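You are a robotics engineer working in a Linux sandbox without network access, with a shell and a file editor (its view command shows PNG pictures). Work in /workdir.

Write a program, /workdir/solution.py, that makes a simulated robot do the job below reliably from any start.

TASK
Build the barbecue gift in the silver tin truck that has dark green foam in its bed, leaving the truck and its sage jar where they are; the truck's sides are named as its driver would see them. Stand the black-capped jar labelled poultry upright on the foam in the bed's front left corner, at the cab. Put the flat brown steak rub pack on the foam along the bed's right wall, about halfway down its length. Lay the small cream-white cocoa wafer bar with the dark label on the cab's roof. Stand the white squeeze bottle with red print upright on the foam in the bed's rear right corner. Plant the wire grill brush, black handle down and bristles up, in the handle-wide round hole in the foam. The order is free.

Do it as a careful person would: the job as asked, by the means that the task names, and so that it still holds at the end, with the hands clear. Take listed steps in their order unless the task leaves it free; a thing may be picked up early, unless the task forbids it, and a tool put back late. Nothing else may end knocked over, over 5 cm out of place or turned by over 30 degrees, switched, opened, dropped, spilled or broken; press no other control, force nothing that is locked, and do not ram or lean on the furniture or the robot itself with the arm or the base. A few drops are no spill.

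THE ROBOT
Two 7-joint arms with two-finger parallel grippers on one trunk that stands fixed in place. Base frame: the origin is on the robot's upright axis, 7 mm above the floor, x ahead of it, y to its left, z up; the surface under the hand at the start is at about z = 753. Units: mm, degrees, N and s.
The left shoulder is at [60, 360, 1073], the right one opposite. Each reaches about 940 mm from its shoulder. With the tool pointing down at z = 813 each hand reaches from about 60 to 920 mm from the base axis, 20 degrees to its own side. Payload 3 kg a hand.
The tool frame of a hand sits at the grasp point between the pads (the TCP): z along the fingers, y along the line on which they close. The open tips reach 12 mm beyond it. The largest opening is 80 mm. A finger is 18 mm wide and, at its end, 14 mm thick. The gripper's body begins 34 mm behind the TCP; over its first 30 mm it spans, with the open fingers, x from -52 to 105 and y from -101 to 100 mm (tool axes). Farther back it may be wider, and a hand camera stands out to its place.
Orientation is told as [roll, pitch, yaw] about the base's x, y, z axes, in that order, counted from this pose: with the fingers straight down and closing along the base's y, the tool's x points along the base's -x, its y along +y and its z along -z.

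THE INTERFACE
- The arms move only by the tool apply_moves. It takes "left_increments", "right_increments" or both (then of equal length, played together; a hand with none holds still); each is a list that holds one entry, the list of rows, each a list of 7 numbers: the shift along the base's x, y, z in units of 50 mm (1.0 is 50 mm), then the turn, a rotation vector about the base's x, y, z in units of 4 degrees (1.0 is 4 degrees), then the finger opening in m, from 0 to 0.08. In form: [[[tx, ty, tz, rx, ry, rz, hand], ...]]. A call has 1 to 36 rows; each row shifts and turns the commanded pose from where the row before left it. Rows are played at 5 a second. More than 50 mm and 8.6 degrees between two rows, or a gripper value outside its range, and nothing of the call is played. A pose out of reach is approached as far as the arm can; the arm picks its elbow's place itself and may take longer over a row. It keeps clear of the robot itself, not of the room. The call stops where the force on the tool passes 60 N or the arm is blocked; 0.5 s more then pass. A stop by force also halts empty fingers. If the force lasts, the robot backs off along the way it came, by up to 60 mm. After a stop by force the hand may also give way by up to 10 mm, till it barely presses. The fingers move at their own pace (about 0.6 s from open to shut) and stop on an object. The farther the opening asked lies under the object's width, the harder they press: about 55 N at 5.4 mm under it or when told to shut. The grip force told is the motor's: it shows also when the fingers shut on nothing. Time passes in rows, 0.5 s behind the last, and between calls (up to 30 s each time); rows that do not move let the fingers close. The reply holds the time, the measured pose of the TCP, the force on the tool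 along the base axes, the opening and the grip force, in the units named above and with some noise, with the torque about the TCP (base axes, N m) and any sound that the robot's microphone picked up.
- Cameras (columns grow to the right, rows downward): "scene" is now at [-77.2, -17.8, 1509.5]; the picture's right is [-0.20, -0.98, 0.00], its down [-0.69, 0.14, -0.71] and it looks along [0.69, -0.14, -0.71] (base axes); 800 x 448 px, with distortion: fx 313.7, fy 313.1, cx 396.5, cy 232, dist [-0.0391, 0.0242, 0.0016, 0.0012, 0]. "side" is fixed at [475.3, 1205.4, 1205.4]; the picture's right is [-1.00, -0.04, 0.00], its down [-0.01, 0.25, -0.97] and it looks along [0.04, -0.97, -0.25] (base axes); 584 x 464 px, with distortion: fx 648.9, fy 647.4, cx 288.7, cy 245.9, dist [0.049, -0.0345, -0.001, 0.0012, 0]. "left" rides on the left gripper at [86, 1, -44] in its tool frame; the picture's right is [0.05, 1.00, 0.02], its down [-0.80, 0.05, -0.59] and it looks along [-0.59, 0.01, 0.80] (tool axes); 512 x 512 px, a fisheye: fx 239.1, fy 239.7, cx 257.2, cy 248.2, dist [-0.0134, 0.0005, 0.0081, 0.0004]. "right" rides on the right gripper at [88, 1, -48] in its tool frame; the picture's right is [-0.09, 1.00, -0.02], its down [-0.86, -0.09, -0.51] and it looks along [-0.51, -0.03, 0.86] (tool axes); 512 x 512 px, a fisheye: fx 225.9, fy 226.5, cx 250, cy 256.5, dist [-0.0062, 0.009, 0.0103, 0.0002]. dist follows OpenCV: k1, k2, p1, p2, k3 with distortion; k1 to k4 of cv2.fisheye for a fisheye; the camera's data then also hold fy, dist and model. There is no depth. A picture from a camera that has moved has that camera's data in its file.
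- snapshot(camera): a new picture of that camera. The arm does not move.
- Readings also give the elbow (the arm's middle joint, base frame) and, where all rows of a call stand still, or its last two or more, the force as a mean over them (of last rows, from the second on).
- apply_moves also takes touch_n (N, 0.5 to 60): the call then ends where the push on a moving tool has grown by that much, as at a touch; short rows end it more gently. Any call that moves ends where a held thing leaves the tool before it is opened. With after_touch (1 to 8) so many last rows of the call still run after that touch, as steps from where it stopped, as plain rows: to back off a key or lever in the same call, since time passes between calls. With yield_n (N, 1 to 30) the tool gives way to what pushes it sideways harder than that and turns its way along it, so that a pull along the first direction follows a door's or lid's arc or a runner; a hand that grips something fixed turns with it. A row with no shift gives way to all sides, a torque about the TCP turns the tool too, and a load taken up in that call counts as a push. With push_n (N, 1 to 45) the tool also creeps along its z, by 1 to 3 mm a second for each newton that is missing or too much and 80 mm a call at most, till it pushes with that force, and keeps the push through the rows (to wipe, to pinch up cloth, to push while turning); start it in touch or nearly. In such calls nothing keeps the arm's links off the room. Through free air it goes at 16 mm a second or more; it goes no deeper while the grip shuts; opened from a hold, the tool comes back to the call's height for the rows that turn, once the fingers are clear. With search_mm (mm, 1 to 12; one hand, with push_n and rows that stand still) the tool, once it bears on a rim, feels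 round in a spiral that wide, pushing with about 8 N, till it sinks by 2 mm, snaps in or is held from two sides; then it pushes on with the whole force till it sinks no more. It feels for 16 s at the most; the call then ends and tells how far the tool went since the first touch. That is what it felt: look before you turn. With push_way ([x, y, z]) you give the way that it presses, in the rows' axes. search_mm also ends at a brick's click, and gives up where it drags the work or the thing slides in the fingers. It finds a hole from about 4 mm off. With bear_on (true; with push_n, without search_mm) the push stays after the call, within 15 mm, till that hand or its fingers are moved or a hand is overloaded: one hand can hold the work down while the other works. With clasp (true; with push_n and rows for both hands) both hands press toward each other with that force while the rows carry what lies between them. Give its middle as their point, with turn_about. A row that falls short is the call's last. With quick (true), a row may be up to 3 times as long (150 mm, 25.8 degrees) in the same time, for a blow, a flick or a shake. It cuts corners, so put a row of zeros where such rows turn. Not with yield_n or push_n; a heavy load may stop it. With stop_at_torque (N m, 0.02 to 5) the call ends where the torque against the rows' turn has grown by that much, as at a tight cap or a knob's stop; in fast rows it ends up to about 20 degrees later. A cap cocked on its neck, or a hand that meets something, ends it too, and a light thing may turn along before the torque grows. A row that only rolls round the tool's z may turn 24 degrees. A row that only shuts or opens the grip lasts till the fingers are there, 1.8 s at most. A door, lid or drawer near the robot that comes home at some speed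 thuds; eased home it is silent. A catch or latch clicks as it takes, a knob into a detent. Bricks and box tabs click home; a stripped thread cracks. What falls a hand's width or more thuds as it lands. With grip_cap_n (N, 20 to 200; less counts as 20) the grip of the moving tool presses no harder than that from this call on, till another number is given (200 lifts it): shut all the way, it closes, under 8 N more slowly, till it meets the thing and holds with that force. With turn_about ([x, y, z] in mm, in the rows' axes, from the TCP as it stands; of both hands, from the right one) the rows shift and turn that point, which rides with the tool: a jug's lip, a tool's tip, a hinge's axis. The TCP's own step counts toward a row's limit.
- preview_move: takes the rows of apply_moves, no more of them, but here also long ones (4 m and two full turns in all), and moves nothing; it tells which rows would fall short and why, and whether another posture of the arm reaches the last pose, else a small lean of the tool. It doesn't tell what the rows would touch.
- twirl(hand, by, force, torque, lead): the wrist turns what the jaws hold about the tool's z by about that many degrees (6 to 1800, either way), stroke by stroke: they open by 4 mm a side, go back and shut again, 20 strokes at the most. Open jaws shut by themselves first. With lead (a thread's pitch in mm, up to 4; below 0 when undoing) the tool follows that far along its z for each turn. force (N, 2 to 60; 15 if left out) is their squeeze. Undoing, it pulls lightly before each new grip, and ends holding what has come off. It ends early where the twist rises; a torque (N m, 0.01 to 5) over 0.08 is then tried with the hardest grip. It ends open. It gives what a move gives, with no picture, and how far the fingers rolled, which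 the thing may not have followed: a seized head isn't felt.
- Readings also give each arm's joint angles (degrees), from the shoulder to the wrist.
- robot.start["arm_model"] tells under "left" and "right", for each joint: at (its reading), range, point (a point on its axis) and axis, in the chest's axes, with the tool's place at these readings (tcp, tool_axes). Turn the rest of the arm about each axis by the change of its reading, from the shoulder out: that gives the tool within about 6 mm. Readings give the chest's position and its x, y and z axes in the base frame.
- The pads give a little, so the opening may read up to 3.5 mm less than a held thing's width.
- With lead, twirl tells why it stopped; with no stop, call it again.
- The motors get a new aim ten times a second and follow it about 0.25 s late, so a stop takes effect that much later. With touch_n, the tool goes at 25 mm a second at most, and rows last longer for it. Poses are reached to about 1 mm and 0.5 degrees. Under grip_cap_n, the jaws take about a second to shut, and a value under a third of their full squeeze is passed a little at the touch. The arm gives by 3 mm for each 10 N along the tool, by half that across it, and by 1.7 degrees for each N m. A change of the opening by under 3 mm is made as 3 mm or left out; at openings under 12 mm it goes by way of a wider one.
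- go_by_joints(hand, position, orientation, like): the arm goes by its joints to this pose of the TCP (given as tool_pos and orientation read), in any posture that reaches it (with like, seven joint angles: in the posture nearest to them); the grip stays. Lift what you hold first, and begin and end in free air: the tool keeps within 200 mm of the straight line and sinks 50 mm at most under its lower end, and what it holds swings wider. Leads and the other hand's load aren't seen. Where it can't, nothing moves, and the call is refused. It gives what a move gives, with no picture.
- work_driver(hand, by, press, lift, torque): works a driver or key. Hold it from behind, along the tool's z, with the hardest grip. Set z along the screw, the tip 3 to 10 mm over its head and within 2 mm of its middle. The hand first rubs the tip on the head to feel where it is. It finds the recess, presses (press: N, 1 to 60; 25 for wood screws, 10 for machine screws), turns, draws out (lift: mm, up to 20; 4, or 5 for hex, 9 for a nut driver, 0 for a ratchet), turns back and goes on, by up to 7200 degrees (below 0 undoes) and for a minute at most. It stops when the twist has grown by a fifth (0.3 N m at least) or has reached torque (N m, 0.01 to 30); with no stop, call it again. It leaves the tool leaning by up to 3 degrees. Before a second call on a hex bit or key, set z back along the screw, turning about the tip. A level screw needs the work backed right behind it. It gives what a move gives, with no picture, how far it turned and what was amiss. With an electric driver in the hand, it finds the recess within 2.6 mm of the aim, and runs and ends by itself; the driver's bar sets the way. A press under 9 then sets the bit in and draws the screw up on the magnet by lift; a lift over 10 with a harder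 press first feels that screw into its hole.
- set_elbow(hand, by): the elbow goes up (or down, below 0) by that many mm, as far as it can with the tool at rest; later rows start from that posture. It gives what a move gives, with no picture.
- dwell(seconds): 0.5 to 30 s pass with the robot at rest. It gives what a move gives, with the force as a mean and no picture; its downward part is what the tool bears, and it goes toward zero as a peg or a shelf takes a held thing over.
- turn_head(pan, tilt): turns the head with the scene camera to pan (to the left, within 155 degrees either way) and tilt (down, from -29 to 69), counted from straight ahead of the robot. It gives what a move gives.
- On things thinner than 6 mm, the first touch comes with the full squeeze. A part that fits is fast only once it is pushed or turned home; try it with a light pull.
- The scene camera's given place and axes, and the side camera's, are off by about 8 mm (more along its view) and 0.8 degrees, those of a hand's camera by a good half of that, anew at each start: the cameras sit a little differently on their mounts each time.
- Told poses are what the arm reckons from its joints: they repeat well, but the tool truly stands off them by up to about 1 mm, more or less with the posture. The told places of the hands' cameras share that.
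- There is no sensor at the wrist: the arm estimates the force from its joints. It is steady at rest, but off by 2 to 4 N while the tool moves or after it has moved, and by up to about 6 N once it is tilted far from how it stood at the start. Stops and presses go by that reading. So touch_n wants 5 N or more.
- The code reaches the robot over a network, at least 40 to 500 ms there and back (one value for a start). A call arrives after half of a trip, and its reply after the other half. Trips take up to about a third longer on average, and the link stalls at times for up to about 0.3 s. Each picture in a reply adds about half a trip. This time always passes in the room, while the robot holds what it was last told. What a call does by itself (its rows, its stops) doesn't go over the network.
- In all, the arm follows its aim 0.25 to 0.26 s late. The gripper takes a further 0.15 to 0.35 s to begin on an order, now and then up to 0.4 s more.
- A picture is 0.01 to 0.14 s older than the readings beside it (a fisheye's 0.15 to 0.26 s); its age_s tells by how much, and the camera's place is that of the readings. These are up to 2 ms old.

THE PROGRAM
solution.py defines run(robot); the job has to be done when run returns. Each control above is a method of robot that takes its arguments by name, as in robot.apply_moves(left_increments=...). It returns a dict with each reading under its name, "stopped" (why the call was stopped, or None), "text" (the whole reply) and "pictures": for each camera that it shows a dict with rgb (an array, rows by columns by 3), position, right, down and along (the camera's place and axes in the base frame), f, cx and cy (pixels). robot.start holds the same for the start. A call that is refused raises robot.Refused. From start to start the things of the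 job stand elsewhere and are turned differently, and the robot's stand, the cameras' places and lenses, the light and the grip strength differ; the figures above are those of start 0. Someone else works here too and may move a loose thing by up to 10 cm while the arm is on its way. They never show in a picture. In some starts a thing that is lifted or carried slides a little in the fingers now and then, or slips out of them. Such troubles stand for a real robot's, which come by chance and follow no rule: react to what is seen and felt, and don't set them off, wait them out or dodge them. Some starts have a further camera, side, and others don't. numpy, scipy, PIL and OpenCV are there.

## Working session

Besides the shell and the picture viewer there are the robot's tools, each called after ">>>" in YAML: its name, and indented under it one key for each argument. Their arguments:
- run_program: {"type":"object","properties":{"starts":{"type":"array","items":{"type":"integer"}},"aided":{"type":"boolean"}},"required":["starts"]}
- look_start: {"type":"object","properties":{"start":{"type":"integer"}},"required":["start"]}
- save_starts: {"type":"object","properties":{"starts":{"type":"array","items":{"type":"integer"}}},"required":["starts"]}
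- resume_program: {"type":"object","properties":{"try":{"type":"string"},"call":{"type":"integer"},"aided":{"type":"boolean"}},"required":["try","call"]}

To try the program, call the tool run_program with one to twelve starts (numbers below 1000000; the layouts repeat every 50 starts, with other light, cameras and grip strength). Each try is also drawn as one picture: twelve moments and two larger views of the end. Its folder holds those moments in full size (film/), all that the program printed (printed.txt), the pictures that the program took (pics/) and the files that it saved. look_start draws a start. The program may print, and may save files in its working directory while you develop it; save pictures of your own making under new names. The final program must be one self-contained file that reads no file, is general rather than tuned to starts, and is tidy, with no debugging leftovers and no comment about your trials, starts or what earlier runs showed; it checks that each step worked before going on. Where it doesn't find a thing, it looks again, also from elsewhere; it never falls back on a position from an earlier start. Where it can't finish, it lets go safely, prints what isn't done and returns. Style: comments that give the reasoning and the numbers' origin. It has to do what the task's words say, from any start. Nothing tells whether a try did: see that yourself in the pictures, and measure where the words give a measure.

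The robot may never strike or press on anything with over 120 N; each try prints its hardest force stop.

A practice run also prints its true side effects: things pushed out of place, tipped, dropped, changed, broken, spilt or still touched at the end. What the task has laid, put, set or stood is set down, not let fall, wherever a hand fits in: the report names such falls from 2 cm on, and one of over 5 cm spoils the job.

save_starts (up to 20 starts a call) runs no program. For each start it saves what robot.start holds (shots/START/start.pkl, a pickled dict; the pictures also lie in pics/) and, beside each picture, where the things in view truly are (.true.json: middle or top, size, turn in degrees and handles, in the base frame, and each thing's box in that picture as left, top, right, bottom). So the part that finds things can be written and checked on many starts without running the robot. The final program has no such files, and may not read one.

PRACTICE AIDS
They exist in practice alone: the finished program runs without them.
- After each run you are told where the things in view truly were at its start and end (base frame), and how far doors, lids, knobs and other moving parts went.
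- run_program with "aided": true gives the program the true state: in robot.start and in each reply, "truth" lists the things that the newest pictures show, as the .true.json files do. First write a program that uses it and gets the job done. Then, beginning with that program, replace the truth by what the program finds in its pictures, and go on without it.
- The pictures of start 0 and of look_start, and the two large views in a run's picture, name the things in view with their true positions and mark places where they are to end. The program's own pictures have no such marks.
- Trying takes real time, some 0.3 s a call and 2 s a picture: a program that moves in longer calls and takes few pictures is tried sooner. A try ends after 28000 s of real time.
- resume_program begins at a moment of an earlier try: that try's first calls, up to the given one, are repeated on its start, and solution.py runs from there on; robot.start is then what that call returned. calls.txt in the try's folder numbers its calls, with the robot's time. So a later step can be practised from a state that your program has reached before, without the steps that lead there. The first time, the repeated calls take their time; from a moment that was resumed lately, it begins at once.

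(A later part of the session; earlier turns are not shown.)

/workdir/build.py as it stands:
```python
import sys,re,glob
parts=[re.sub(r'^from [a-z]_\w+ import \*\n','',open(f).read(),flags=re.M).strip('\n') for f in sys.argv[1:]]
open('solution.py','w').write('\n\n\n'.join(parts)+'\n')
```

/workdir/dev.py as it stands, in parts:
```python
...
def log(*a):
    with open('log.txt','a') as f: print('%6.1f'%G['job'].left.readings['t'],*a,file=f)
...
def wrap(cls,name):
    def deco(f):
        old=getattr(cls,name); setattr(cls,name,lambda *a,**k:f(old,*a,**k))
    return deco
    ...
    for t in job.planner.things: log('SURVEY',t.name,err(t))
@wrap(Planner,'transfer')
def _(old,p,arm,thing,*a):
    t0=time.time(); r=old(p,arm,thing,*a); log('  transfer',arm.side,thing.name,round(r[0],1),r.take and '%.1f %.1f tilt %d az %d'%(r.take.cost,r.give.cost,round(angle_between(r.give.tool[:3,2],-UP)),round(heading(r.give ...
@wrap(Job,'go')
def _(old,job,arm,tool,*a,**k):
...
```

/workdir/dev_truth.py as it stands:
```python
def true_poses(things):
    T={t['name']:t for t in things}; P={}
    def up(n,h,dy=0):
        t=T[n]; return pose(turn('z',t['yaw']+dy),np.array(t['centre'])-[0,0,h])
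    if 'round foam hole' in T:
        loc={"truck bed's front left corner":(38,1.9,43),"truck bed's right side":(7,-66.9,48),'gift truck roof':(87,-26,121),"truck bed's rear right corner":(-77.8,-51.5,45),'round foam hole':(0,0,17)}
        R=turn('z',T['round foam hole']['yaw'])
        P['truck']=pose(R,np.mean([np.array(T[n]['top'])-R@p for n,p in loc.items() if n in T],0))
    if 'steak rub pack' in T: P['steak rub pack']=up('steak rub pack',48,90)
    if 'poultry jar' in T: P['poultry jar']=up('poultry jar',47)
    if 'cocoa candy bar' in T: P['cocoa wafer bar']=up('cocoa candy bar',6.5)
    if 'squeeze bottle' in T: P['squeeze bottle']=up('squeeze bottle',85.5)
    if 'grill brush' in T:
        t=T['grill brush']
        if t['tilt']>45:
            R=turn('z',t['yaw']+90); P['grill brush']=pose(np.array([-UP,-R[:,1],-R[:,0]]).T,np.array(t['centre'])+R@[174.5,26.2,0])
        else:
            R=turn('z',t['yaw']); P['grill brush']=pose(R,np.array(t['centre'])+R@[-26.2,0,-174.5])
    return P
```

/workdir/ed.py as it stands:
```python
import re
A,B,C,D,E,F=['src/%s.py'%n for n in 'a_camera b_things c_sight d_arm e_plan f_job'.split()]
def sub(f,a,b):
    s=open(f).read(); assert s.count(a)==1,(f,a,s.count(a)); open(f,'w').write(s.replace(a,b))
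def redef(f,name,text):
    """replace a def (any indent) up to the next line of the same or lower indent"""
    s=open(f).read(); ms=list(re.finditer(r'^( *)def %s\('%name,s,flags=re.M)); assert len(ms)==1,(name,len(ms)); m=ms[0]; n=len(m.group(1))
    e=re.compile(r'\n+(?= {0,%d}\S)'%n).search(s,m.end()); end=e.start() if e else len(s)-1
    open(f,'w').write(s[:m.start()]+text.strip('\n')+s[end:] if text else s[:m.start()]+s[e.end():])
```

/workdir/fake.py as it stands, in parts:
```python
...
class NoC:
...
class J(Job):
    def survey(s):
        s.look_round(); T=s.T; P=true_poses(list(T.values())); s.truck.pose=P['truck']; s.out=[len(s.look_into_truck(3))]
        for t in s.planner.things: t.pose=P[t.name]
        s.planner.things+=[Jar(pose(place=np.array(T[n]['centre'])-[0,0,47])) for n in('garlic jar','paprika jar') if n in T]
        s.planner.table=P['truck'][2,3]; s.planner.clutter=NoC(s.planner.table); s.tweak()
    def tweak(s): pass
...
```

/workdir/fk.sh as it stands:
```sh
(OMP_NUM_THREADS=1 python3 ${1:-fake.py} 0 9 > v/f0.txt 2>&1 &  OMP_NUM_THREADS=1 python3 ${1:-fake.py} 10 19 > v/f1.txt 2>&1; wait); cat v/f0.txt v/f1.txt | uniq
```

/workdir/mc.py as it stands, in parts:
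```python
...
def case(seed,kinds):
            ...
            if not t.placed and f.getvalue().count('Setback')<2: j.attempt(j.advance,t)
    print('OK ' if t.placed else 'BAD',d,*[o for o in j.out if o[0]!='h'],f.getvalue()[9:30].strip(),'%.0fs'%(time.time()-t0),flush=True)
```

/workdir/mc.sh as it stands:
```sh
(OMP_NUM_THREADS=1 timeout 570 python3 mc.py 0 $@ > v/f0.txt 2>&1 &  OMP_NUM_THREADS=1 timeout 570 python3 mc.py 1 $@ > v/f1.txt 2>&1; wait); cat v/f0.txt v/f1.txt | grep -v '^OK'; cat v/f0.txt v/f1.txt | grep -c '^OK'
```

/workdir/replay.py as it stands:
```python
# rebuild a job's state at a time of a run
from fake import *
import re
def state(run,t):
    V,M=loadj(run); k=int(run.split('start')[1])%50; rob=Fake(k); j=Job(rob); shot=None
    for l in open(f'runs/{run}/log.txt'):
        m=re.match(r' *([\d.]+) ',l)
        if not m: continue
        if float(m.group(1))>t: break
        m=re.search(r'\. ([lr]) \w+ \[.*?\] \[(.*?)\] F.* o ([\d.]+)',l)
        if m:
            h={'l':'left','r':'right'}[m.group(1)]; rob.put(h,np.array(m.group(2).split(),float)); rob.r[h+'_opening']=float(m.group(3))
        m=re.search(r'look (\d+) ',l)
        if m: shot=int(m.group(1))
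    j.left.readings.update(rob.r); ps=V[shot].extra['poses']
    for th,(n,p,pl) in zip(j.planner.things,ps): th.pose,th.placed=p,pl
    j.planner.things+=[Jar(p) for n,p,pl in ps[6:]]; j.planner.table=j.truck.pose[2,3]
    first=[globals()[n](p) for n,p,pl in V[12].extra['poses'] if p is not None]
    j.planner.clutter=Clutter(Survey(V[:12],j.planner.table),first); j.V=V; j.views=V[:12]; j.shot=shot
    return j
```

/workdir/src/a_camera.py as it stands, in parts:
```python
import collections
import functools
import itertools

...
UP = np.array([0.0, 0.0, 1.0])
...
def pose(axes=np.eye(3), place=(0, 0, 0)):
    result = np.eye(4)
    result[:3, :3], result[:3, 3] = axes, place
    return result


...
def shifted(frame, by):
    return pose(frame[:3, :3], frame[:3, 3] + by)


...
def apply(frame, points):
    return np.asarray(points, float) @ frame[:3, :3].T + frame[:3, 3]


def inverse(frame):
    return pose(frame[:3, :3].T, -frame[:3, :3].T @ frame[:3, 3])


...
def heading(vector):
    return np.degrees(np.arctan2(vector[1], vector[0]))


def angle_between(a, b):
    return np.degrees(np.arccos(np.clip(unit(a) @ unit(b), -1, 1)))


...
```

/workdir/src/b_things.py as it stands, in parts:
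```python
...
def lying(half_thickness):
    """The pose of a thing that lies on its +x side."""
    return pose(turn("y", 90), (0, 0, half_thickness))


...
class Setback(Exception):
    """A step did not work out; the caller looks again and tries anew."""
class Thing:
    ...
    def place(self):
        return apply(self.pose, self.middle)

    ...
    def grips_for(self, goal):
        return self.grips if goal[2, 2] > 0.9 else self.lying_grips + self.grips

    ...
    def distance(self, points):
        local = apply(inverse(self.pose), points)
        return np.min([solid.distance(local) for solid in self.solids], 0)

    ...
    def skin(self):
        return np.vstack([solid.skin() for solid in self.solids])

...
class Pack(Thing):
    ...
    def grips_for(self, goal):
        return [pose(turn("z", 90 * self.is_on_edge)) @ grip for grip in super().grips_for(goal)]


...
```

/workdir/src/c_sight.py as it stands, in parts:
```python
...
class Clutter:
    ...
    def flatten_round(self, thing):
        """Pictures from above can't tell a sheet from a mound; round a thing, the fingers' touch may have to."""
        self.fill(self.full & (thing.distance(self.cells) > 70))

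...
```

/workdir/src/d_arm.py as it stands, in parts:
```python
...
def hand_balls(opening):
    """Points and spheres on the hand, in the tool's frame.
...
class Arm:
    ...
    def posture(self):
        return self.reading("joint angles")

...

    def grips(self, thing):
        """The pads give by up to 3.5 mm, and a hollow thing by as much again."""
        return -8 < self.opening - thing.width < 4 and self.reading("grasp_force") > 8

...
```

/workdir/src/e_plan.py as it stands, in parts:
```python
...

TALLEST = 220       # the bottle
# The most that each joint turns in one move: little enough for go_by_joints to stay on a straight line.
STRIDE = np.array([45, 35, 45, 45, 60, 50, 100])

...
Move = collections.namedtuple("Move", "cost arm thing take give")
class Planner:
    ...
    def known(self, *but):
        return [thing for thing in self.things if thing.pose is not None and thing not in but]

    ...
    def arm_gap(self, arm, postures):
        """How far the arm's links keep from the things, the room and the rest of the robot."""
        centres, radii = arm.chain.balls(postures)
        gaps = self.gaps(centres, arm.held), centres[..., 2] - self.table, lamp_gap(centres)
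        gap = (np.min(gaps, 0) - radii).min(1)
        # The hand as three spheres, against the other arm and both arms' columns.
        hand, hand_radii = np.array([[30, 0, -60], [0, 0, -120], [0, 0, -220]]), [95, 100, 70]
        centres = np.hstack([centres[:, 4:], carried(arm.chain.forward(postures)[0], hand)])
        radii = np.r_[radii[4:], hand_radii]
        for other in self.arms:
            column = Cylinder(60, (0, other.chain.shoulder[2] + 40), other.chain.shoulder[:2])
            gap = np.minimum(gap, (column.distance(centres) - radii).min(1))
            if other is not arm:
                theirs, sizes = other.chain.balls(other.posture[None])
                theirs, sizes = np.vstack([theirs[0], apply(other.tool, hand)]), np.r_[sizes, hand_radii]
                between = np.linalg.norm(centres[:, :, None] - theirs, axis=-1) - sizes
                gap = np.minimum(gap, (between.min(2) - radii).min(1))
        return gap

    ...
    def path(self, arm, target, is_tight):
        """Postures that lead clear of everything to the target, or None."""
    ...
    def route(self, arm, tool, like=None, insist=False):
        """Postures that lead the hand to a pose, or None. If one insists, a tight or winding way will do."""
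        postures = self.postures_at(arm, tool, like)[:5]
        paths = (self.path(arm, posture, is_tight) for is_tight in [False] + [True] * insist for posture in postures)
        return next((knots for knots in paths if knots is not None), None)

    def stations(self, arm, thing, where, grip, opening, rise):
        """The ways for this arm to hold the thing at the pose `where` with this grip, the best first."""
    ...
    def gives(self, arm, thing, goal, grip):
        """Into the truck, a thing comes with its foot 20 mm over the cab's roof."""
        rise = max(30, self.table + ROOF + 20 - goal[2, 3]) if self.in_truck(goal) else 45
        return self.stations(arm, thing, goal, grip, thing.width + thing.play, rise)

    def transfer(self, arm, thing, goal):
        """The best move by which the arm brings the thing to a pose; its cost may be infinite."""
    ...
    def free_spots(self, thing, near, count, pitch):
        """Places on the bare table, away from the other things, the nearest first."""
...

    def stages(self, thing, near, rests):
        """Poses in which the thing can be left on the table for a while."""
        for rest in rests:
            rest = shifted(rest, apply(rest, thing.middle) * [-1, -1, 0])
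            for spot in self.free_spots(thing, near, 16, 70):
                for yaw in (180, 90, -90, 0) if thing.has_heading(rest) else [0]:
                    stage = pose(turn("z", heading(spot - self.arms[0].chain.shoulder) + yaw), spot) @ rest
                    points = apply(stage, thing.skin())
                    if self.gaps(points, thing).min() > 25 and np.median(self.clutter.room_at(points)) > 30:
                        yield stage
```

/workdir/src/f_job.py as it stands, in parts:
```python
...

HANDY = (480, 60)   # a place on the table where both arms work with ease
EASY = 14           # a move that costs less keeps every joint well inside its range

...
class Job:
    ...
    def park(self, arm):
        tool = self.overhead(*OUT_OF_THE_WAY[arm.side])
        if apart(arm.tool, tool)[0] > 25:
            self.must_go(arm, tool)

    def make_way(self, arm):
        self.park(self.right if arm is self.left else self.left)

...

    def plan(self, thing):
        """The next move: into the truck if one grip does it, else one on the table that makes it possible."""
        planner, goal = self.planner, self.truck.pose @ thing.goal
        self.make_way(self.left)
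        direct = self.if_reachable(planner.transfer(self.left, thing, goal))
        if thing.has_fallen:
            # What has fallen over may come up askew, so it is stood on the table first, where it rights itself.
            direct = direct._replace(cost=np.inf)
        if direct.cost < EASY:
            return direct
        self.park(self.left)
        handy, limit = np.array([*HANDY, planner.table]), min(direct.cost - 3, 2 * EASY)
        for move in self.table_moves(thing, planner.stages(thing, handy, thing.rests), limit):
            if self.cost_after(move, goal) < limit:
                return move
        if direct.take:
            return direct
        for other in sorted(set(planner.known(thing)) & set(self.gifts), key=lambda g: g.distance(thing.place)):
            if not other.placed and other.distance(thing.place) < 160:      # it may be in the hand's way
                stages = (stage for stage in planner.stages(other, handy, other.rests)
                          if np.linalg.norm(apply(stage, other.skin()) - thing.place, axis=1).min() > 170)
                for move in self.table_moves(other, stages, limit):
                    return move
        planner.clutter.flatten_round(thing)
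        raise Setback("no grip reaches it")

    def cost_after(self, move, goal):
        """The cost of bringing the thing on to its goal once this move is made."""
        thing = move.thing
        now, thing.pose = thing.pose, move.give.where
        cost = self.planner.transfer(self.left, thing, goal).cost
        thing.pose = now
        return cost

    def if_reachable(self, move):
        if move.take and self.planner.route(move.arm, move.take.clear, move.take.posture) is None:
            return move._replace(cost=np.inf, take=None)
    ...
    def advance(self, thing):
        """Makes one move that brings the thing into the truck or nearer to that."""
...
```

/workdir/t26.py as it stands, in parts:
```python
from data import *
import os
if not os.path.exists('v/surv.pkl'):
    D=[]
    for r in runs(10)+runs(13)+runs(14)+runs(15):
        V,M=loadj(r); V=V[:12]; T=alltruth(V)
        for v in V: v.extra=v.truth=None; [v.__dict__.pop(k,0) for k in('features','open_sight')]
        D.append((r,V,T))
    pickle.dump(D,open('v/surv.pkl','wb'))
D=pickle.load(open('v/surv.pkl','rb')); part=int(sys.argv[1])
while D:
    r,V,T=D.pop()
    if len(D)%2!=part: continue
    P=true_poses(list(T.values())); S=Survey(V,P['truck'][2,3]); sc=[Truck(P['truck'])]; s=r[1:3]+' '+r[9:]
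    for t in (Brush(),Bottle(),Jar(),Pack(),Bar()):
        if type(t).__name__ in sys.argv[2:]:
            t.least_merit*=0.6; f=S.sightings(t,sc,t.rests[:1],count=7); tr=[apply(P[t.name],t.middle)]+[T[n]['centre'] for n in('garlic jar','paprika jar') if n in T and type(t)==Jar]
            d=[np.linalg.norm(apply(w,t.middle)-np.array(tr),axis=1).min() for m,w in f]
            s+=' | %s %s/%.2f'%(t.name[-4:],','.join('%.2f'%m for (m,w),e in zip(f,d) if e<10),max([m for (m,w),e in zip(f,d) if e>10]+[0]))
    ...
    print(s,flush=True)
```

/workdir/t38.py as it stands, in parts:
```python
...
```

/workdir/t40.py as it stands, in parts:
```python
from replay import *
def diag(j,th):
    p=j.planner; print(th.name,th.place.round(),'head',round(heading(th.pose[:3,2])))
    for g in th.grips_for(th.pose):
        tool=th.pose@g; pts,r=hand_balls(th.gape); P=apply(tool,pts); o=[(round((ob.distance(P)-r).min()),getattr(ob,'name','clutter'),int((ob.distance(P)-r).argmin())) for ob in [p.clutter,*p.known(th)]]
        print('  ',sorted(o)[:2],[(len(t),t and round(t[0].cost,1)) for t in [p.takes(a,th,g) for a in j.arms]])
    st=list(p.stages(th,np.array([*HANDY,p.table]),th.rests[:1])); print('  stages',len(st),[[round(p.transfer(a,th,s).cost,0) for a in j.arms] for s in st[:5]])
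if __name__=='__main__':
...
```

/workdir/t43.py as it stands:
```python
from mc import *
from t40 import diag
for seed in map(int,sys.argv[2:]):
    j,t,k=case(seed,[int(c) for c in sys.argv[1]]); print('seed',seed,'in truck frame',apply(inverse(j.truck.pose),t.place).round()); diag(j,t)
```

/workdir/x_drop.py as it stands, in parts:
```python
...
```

```bash
cd /workdir && python3 - <<'E'
from ed import *
redef(E,'takes','')
redef(E,'transfer','''
    def transfers(self, arms, thing, goals):
        """For each goal, the best move of each arm that can bring the thing there, the cheaper one first."""
        takes = {}
        for goal in goals:
            moves = []
            for arm in arms:
                best = Move(np.inf, arm, thing, None, None)
                for rank, grip in enumerate(thing.grips_for(goal)):
                    key = arm, grip.tobytes()
                    if best.cost < 0.4 * rank + 1:
                        break
                    if key not in takes:
                        takes[key] = self.stations(arm, thing, thing.pose, grip, thing.gape, 45)
                    for take, give in itertools.product(takes[key], takes[key] and self.gives(arm, thing, goal, grip)):
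                        cost = 0.4 * rank + take.cost + 1.5 * give.cost + np.abs(take.posture - give.posture).sum() / 300
                        best = min(best, Move(cost, arm, thing, take, give), key=merit_of)
                moves += [best] if best.take else []
            yield from sorted(moves, key=merit_of)
''')
redef(F,'plan','''
    def plan(self, thing):
        """The next move: into the truck if one grip does it, else one on the table that makes it possible."""
        planner, goal = self.planner, self.truck.pose @ thing.goal
        self.make_way(self.left)
        # What has fallen over may come up askew, so it is stood on the table first, where it rights itself.
        direct = None if thing.has_fallen else next(self.moves([self.left], thing, [goal]), None)
        if direct and direct.cost < EASY:
            return direct
        self.park(self.left)
        handy, limit = np.array([*HANDY, planner.table]), min(direct.cost - 3 if direct else np.inf, 2 * EASY)
        for move in self.moves(self.arms, thing, planner.stages(thing, handy), limit):
            if self.cost_after(move, goal) < limit:
                return move
        if direct:
            return direct
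        for other in sorted(set(planner.known(thing)) & set(self.gifts), key=lambda g: g.distance(thing.place)):
            if not other.placed and other.distance(thing.place) < 160:      # it may be in the hand's way
                stages = (stage for stage in planner.stages(other, handy)
                          if np.linalg.norm(apply(stage, other.skin()) - thing.place, axis=1).min() > 170)
                for move in self.moves(self.arms, other, stages, limit):
                    return move
        planner.clutter.flatten_round(thing)
        raise Setback("no grip reaches it")
''')
redef(F,'if_reachable','')
redef(F,'table_moves','''
    def moves(self, arms, thing, goals, limit=np.inf):
        """The moves that cost less than the limit, and to whose beginning the arm has a way."""
        for move in self.planner.transfers(arms, thing, goals):
            if move.cost < limit and self.planner.route(move.arm, move.take.clear, move.take.posture) is not None:
                yield move
''')
sub(F,"cost = self.planner.transfer(self.left, thing, goal).cost","cost = next((onward.cost for onward in self.planner.transfers([self.left], thing, [goal])), np.inf)")
sub(E,"def stages(self, thing, near, rests):","def stages(self, thing, near):")
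sub(E,"        for rest in rests:\n            rest = shifted(rest, apply(rest, thing.middle) * [-1, -1, 0])\n            for spot","        for rest in thing.rests:\n            rest = shifted(rest, apply(rest, thing.middle) * [-1, -1, 0])\n            for spot")
s=open('dev.py').read(); a=s.index("@wrap(Planner,'transfer')"); b=s.index("@wrap(Job,'go')")
s=s[:a]+'''@wrap(Job,'plan')
def _(old,job,thing):
    t0=time.time(); r=old(job,thing); log('  PLAN',r.arm.side,r.thing.name,'to',r.give.where[:3,3].round(),'%.1f: %.1f %.1f tilt %d az %d'%(r.cost,r.take.cost,r.give.cost,round(angle_between(r.give.tool[:3,2],-UP)),round(heading(r.give.tool[:3,2])-heading(job.truck.pose[:3,0]))),'%.1fs'%(time.time()-t0)); return r
'''+s[b:]; open('dev.py','w').write(s)
open('t40.py','w').write('''from replay import *
def diag(j,th):
    p=j.planner; print(th.name,th.place.round(),'head',round(heading(th.pose[:3,2])))
    for g in th.grips_for(th.pose):
        tool=th.pose@g; pts,r=hand_balls(th.gape); P=apply(tool,pts); o=[(round((ob.distance(P)-r).min()),getattr(ob,'name','clutter'),int((ob.distance(P)-r).argmin())) for ob in [p.clutter,*p.known(th)]]
        print('  ',sorted(o)[:2],[(len(t),t and round(float(t[0].cost),1)) for t in [p.stations(a,th,th.pose,g,th.gape,45) for a in j.arms]])
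''')
sub('t43.py',"diag(j,t)","[j.park(a) for a in j.arms]; diag(j,t)")
E
OMP_NUM_THREADS=1 python3 t43.py 01122334 24 94 9 > v/f0.txt & OMP_NUM_THREADS=1 python3 t43.py 01122334 13 21 > v/f1.txt; wait; cat v/f0.txt v/f1.txt
```

```text
seed 24 in truck frame [ 16. 198.  22.]
poultry jar [617. 162. 780.] head -45
   [(23, 'clutter', 31), (49, 'truck', 205)] [(47, 0.0), (42, 0.0)]
   [(28, 'clutter', 120), (85, 'truck', 60)] [(60, 0.0), (27, 0.0)]
   [(10, 'clutter', 31), (84, 'truck', 205)] [(30, 0.1), (26, 0.1)]
   [(39, 'clutter', 120), (63, 'truck', 208)] [(45, 0.0), (18, 0.0)]
   [(-57, 'truck', 210), (-13, 'clutter', 205)] [(0, []), (0, [])]
   [(-55, 'truck', 212), (-9, 'clutter', 205)] [(0, []), (0, [])]
   [(-59, 'truck', 210), (-10, 'clutter', 205)] [(0, []), (0, [])]
   [(-53, 'truck', 212), (-2, 'clutter', 205)] [(0, []), (0, [])]
   [(-41, 'truck', 212), (4, 'clutter', 205)] [(0, []), (0, [])]
   [(-19, 'truck', 205), (16, 'clutter', 205)] [(0, []), (0, [])]
   [(-6, 'truck', 205), (25, 'clutter', 205)] [(0, []), (0, [])]
seed 94 in truck frame [  3. 113.   6.]
cocoa wafer bar [690. 117. 764.] head 0
   [(0, 'clutter', 4), (1, 'truck', 31)] [(0, []), (0, [])]
   [(0, 'clutter', 4), (0, 'truck', 16)] [(0, []), (0, [])]
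   [(-3, 'truck', 16), (0, 'clutter', 4)] [(0, []), (0, [])]
seed 9 in truck frame [ 99. 173.  22.]
poultry jar [663. 207. 790.] head -50
   [(3, 'clutter', 2), (34, 'truck', 205)] [(57, 2.0), (28, 2.0)]
   [(3, 'clutter', 13), (61, 'truck', 60)] [(59, 2.1), (18, 2.3)]
   [(2, 'clutter', 2), (69, 'truck', 205)] [(29, 1.6), (14, 3.1)]
   [(0, 'clutter', 13), (41, 'truck', 208)] [(0, []), (0, [])]
   [(-52, 'steak rub pack', 213), (-43, 'truck', 210)] [(0, []), (0, [])]
   [(-38, 'steak rub pack', 213), (-38, 'truck', 210)] [(0, []), (0, [])]
   [(-45, 'steak rub pack', 213), (-41, 'truck', 208)] [(0, []), (0, [])]
   [(-46, 'steak rub pack', 213), (-37, 'truck', 210)] [(0, []), (0, [])]
   [(-32, 'truck', 206), (-7, 'cocoa wafer bar', 210)] [(0, []), (0, [])]
   [(-31, 'truck', 205), (20, 'clutter', 16)] [(0, []), (0, [])]
   [(-18, 'truck', 205), (21, 'clutter', 16)] [(0, []), (0, [])]
seed 13 in truck frame [-22. 126.  13.]
grill brush [644. 151. 771.] head -101
   [(-14, 'truck', 151), (35, 'squeeze bottle', 151)] [(0, []), (0, [])]
   [(-14, 'truck', 60), (34, 'squeeze bottle', 75)] [(0, []), (0, [])]
   [(-12, 'truck', 47), (23, 'poultry jar', 91)] [(0, []), (0, [])]
   [(-14, 'truck', 180), (35, 'squeeze bottle', 184)] [(0, []), (0, [])]
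   [(-10, 'truck', 17), (2, 'clutter', 2)] [(0, []), (0, [])]
   [(-12, 'truck', 29), (2, 'clutter', 13)] [(0, []), (0, [])]
   [(-11, 'truck', 107), (0, 'clutter', 2)] [(0, []), (0, [])]
   [(-14, 'truck', 105), (0, 'clutter', 13)] [(0, []), (0, [])]
   [(-14, 'truck', 183), (34, 'squeeze bottle', 106)] [(0, []), (0, [])]
   [(-13, 'truck', 209), (34, 'squeeze bottle', 121)] [(0, []), (0, [])]
   [(-14, 'truck', 181), (34, 'squeeze bottle', 182)] [(0, []), (0, [])]
seed 21 in truck frame [-490.  242.    6.]
steak rub pack [ 315. -364.  771.] head 40
   [(96, 'clutter', 120), (109, 'squeeze bottle', 205)] [(14, 0.0), (13, 2.0)]
   [(95, 'clutter', 31), (144, 'grill brush', 45)] [(9, 0.5), (6, 7.8)]
   [(98, 'clutter', 30), (139, 'squeeze bottle', 205)] [(0, []), (0, [])]
   [(88, 'squeeze bottle', 213), (93, 'clutter', 31)] [(9, 0.0), (11, 1.0)]
   [(-46, 'squeeze bottle', 213), (48, 'clutter', 165)] [(0, []), (0, [])]
   [(-47, 'squeeze bottle', 213), (51, 'clutter', 165)] [(0, []), (0, [])]
   [(-35, 'squeeze bottle', 213), (57, 'clutter', 165)] [(0, []), (0, [])]
   [(-46, 'squeeze bottle', 212), (48, 'clutter', 165)] [(0, []), (0, [])]
   [(8, 'squeeze bottle', 213), (73, 'clutter', 135)] [(0, []), (0, [])]
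   [(49, 'squeeze bottle', 213), (79, 'clutter', 135)] [(14, 1.1), (13, 2.2)]
   [(59, 'squeeze bottle', 205), (88, 'clutter', 120)] [(15, 0.0), (5, 2.7)]
   [(70, 'squeeze bottle', 205), (95, 'clutter', 120)] [(15, 0.0), (7, 6.3)]
```

```bash
cd /workdir && python3 - <<'E'
from ed import *
redef(F,'cost_after','''
    def cost_after(self, move, goal):
        """The cost of the move that would follow this one: on to the goal, or up from lying."""
        thing = move.thing
        now, thing.pose = thing.pose, move.give.where
        goals = itertools.islice(self.planner.stages(thing), 4) if thing.has_fallen else [goal]
        cost = next((onward.cost for onward in self.planner.transfers([self.left], thing, goals)), np.inf)
        thing.pose = now
        return cost
''')
sub(F,"handy, limit = np.array([*HANDY, planner.table]), min(","limit = min(")
sub(F,"planner.stages(thing, handy)","planner.stages(thing)"); sub(F,"planner.stages(other, handy)","planner.stages(other)")
sub(F,"HANDY = (480, 60)   # a place on the table where both arms work with ease\n","")
sub(E,"TALLEST = 220       # the bottle\n","TALLEST = 220       # the bottle\nHANDY = (480, 60)   # a place on the table where both arms work with ease\n")
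sub(E,"def stages(self, thing, near):","def stages(self, thing):"); sub(E,"self.free_spots(thing, near, 16, 70)","self.free_spots(thing, (*HANDY, self.table), 16, 70)")
sub('mc.py',"f.getvalue()[9:30].strip()","f.getvalue()[9:27].strip()")
E
sh mc.sh 0 140 01122334
```

```text
BAD 94 L5 bar [690. 117.] h0 z1 jar:l* 0.0/0.0 no grip reaches it 3s
BAD 13 L3 brush [644. 151.] h-101 z0 no grip reaches it 4s
BAD 21 L1 pack [ 315. -364.] h40 z0 pack:r* 2.2/0.0 pack:r* 2.2/0.0 no clear way for t 33s
BAD 47 L6 bar [675.  68.] h0 z1 bottle:l* 0.0/0.0 brush:l* 0.2/1.1 jar:l* 0.0/0.0 no grip reaches it 7s
136
```

```bash
cd /workdir && python3 - <<'E'
from ed import *
sub(A,"import collections\n","import collections\nimport copy\n")
sub(D,'''    def grips(self, thing):''','''    def after_taking(self, thing, take):
        """A stand-in for planning: the arm as it will be once it has lifted the thing."""
        arm = copy.copy(self)
        arm.readings = {f"{self.side}_joint angles": take.posture, f"{self.side}_opening": thing.width}
        arm.held, arm.hold = thing, inverse(take.tool) @ take.where
        return arm

    def grips(self, thing):''')
sub(E,"if other is not arm:","if other.side != arm.side:")
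redef(F,'moves','''
    def moves(self, arms, thing, goals, limit=np.inf):
        """The moves that cost less than the limit, and for which the arm has a way there and on."""
        planner = self.planner
        for move in planner.transfers(arms, thing, goals):
            if move.cost < limit and planner.route(move.arm, move.take.clear, move.take.posture) is not None \\
                    and planner.path(move.arm.after_taking(thing, move.take), move.give.posture, True) is not None:
                yield move
''')
E
sh mc.sh 21,22 0 01122334; sh fk.sh
```

```text
BAD 21 L1 pack [ 315. -364.] h40 z0 pack:r* 2.2/0.0 pack:r* 2.2/0.0 no clear way for t 34s
1
Still running in the background as job /tmp/bash_jobs.1000/50ddf863ac59 (pid 6953).
```

```bash
cd /workdir && cat v/f0.txt v/f1.txt | cut -c1-170 | uniq | head -30; kill -- -$(cat /tmp/bash_jobs.1000/50ddf863ac59/pid); pkill -f fake.py
```

```text
FAIL maximum recursion depth exceeded
10 3 37 466s
```

```bash
cd /workdir && python3 - <<'E'
from ed import *
sub('fake.py',"s.planner.clutter=NoC(s.planner.table);","s.planner.clutter=NoC(s.planner.table); s.is_jar_chosen=True;")
E
timeout 400 sh fk.sh; cat > t44.py <<'E'
from mc import *
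import traceback
j,t,k=case(21,[0,1,1,2,2,3,3,4])
try: j.advance(t); j.advance(t)
except Setback: print([f.name for f in traceback.extract_tb(sys.exc_info()[2])],j.out,j.right.posture.round(),j.right.tool[:3,3],t.place)
E
timeout 100 python3 t44.py
```

```text
0 3 bar:l 0.1/2.9 h52 v2 pack:l 0.0/2.3 h49 v2 jar:l 0.0/0.5 h51 v2 bottle:l 0.0/0.5 h51 v2 brush:l 0.0/0.2 h49 v2 160 11s
1 3 bar:l 0.0/2.2 h51 v2 pack:l 0.0/0.0 h69 v2 jar:l 0.0/0.0 h51 v2 bottle:l 0.0/0.1 h52 v2 brush:l 0.0/0.2 h49 v2 162 7s
2 3 bar:l 0.0/2.6 h72 v2 pack:l 0.0/0.0 h70 v2 jar:l 0.0/0.7 h51 v2 bottle:l 0.0/0.1 h51 v2 brush:l 0.0/0.2 h49 v2 162 8s
3 3 bar:l 0.7/2.4 h51 v2 pack:l 0.0/0.1 h69 v2 jar:l 0.0/0.0 h51 v2 bottle:l 0.0/0.1 h51 v2 brush:l 0.0/0.2 h49 v2 154 8s
4 3 bar:l 0.2/2.2 h51 v2 pack:r* 0.6/0.0 pack:l 0.3/0.0 h49 v2 jar:l 0.0/0.0 h50 v2 bottle:l 0.0/0.1 h52 v2 brush:l 0.0/0.2 h49 v2 179 10s
5 3 bar:l 0.0/2.3 h51 v2 pack:l 0.8/0.0 h58 v2 jar:l 0.0/0.5 h51 v2 bottle:l 0.0/0.1 h52 v2 brush:l 0.0/0.2 h49 v2 152 9s
6 3 bar:l 0.1/2.7 h97 v2 pack:l 0.0/0.6 h81 v2 jar:l 0.0/0.3 h51 v2 bottle:l 0.0/0.3 h52 v2 brush:l 0.0/0.2 h49 v2 167 10s
7 3 bar:l 0.0/2.2 h51 v2 pack:l 0.0/0.0 h70 v2 jar:l 0.0/0.1 h50 v2 bottle:l 0.0/0.1 h52 v2 brush:l 0.0/0.2 h49 v2 155 8s
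8 3 bar:l 0.0/2.3 h51 v2 pack:l 0.0/0.0 h49 v2 jar:l 0.0/0.0 h51 v2 bottle:l 0.0/0.1 h52 v2 brush:l 0.0/0.2 h49 v2 153 7s
9 3 bar:l 0.2/2.6 h52 v2 pack:l 0.0/0.1 h49 v2 jar:l 0.0/0.6 h51 v2 bottle:l 0.0/0.1 h52 v2 brush:l 0.0/0.2 h49 v2 168 9s
10 3 bar:l 0.0/2.4 h131 v2 pack:l 2.7/0.0 h70 v2 jar:l 0.0/0.0 h50 v2 bottle:l 0.0/0.0 h51 v2 brush:l 0.0/0.2 h49 v2 176 8s
11 3 bar:l 0.0/2.6 h52 v2 pack:l 2.9/0.5 h50 v2 jar:l 0.0/0.8 h51 v2 bottle:l 0.0/0.1 h51 v2 brush:l 0.0/0.2 h49 v2 166 9s
12 3 bar:l 1.5/2.4 h72 v2 pack:l 0.0/0.1 h70 v2 jar:l 0.0/0.0 h51 v2 bottle:l 0.0/0.1 h52 v2 brush:l 0.0/0.2 h49 v2 168 8s
13 3 bar:l 0.0/2.4 h51 v2 pack:l 0.0/0.0 h49 v2 jar:l 0.0/0.1 h51 v2 bottle:l 0.0/0.1 h51 v2 brush:l 0.0/0.2 h49 v2 158 7s
14 3 bar:l 0.2/2.6 h52 v2 pack:l 0.0/0.0 h76 v2 jar:l 0.0/0.7 h51 v2 bottle:l 0.0/0.1 h52 v2 brush:l 0.0/0.2 h49 v2 161 8s
15 3 bar:l 0.0/2.3 h51 v2 pack:l 0.0/0.6 h49 v2 jar:l 0.0/0.5 h51 v2 bottle:l 0.0/0.1 h52 v2 brush:l 0.0/0.2 h49 v2 162 10s
16 3 bar:l 0.6/2.6 h52 v2 pack:l 0.0/0.0 h70 v2 jar:l 0.0/0.0 h51 v2 bottle:l 0.0/0.1 h52 v2 brush:l 0.0/0.2 h49 v2 155 7s
17 3 bar:l 0.0/2.4 h51 v2 pack:l 0.0/0.1 h70 v2 jar:l 0.0/0.0 h51 v2 bottle:l 0.0/0.1 h52 v2 brush:l 0.1/0.2 h49 v2 150 7s
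18 3 jar:r* 0.0/0.0 bar:l 0.0/2.2 h52 v2 pack:l 1.2/0.5 h76 v2 jar:l 0.0/0.6 h59 v2 bottle:l 0.1/0.1 h51 v2 brush:l 0.0/0.2 h49 v2 184 13s
19 3 bar:l 0.3/2.6 h52 v2 pack:l 2.4/0.0 h50 v2 jar:l 0.0/0.0 h50 v2 bottle:l 0.0/0.1 h51 v2 brush:l 0.1/0.2 h49 v2 158 7s
['<module>', 'advance', 'carry_out', 'pick_up', 'pick_up', 'must_go'] ['pack:r* 2.2/0.0'] [ -47.   24.   71.  126.  -28.   78. -178.] [ 479.8732809  -223.78979855  935.02201724] [ 315.41997749 -364.04036871  771.        ]
```

```bash
cd /workdir && cat sv.sh; (timeout 560 sh sv.sh Bottle Jar Pack Brush Bar 2>&1 | tail -30 | cut -c1-260)
```

```text
(OMP_NUM_THREADS=1 python3 t26.py 0 $@ > v/f0.txt 2>&1 &  OMP_NUM_THREADS=1 python3 t26.py 1 $@ > v/f1.txt 2>&1; wait); cat v/f0.txt v/f1.txt | sort
10 0 | rush 0.68/0.28 | ttle 0.72/0.00 |  jar 0.61,0.44/0.45 | pack 0.62/0.00 |  bar 0.74/0.00
10 1 | rush 0.57/0.00 | ttle 0.68/0.00 |  jar 0.73,0.49/0.50 | pack 0.53/0.00 |  bar 0.71/0.36
10 2 | rush 0.56/0.25 | ttle 0.75/0.00 |  jar 0.63,0.51/0.53 | pack 0.70/0.00 |  bar 0.77/0.33
10 3 | rush 0.66/0.28 | ttle 0.69/0.00 |  jar 0.60,0.48,0.43/0.20 | pack 0.71/0.00 |  bar 0.79/0.31
13 0 | rush 0.69/0.27 | ttle 0.70/0.00 |  jar 0.59,0.45/0.45 | pack 0.60/0.00 |  bar 0.74/0.30
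13 1 | rush 0.57/0.00 | ttle 0.68/0.00 |  jar 0.73,0.48/0.47 | pack 0.51/0.00 |  bar 0.72/0.35
13 2 | rush 0.56/0.26 | ttle 0.75/0.00 |  jar 0.66,0.51/0.52 | pack 0.72/0.00 |  bar 0.76/0.30
13 5 | rush 0.58/0.31 | ttle 0.65/0.34 |  jar 0.57,0.41/0.44 | pack 0.66/0.00 |  bar 0.68/0.00
13 53 | rush 0.65/0.27 | ttle 0.65/0.00 |  jar 0.54,0.43,0.38/0.20 | pack 0.62/0.00 |  bar 0.64/0.00
13 54 | rush 0.63/0.00 | ttle 0.71/0.35 |  jar 0.65,0.44/0.41 | pack 0.71/0.00 |  bar 0.81/0.38
14 0 | rush 0.67/0.27 | ttle 0.72/0.00 |  jar 0.59,0.44/0.43 | pack 0.61/0.00 |  bar 0.75/0.34
14 1 | rush 0.59/0.00 | ttle 0.66/0.29 |  jar 0.71,0.49/0.48 | pack 0.54/0.00 |  bar 0.71/0.35
14 18 | rush 0.58/0.26 | ttle 0.68/0.34 |  jar 0.56,0.50,0.49/0.00 | pack 0.59/0.00 |  bar 0.79/0.32
14 2 | rush 0.56/0.27 | ttle 0.76/0.00 |  jar 0.65,0.49/0.51 | pack 0.72/0.00 |  bar 0.76/0.36
14 5 | rush 0.57/0.24 | ttle 0.67/0.28 |  jar 0.58,0.41/0.45 | pack 0.62/0.00 |  bar 0.69/0.00
14 54 | rush 0.64/0.00 | ttle 0.70/0.35 |  jar 0.66,0.43/0.42 | pack 0.62/0.00 |  bar 0.79/0.39
15 3 | rush 0.66/0.28 | ttle 0.70/0.00 |  jar 0.64,0.47,0.38/0.00 | pack 0.73/0.00 |  bar 0.76/0.00
15 6 | rush 0.54/0.25 | ttle 0.73/0.00 |  jar 0.75,0.53,0.52/0.21 | pack 0.61/0.00 |  bar 0.77/0.43
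15 7 | rush 0.49/0.00 | ttle 0.58/0.00 |  jar 0.62,0.48/0.57 | pack 0.54/0.21 |  bar 0.69/0.38
15 9 | rush 0.60/0.28 | ttle 0.81/0.00 |  jar 0.67,0.46/0.51 | pack 0.56/0.00 |  bar 0.75/0.30
```

```bash
cd /workdir && (OMP_NUM_THREADS=1 timeout 560 python3 t38.py Bottle Brush > v/f0.txt 2>&1 & OMP_NUM_THREADS=1 timeout 560 python3 t38.py Jar Pack Bar > v/f1.txt 2>&1; wait); cat v/f0.txt v/f1.txt | cut -c1-150 | tail -50; python3 build.py src/[a-f]_*.py dev_truth.py dev.py x_drop.py
```

```text
grill brush 1:45L 0.57(26)/0.00(0) | 2:59L 0.77(26)/0.00(0) | 2:63L 0.77(26)/0.00(0) | 5:40L 0.65(26)/0.00(0) | 3:19L 0.76(26)/0.00(0) | 3:39L 0.82(26
squeeze bottle 3:19 0.71(0)/0.42(61) | 3:39L 0.75(2)/0.00(0) | 3:43L 0.71(1)/0.00(0) | 6:38 0.70(1)/0.48(83) | 6:58 0.00(0)/0.49(27) | 6:120 0.64(0)/0
cocoa wafer bar 1:15 0.90(0)/0.42(230) | 5:15 0.83(1)/0.00(0) | 6:16 0.93(0)/0.00(0) | 6:21 0.91(0)/0.00(0) | 6:28 0.86(0)/0.00(0)
poultry jar 1:15 0.62(1)/0.00(0) | 5:15 0.56(1)/0.00(0) | 3:59L 0.47(4)/0.00(0) | 3:69L 0.39(4)/0.00(0) | 3:101L 0.41(4)/0.00(0) | 3:111L 0.40(4)/0.00
steak rub pack 3:19L 0.72(0)/0.00(0) | 3:24L 0.76(0)/0.30(13) | 3:39L 0.63(0)/0.00(0) | 3:43L 0.67(0)/0.00(0) | 6:38L 0.68(1)/0.31(58) | 6:43L 0.81(1)
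```

```bash
cd /workdir && cat >> dev.py <<'E'
import builtins
def print(*a):
    if str(a[0]).startswith('Setback'): G['n']=G.get('n',0)+1; log('PRINT',*a)
    else: builtins.print(*a,*(['setbacks',G.get('n',0)] if a[0]=='RES' else []))
E
python3 build.py src/[a-f]_*.py dev_truth.py dev.py x_drop.py; cp -r src v/src_016
```

```text
(no output)
```

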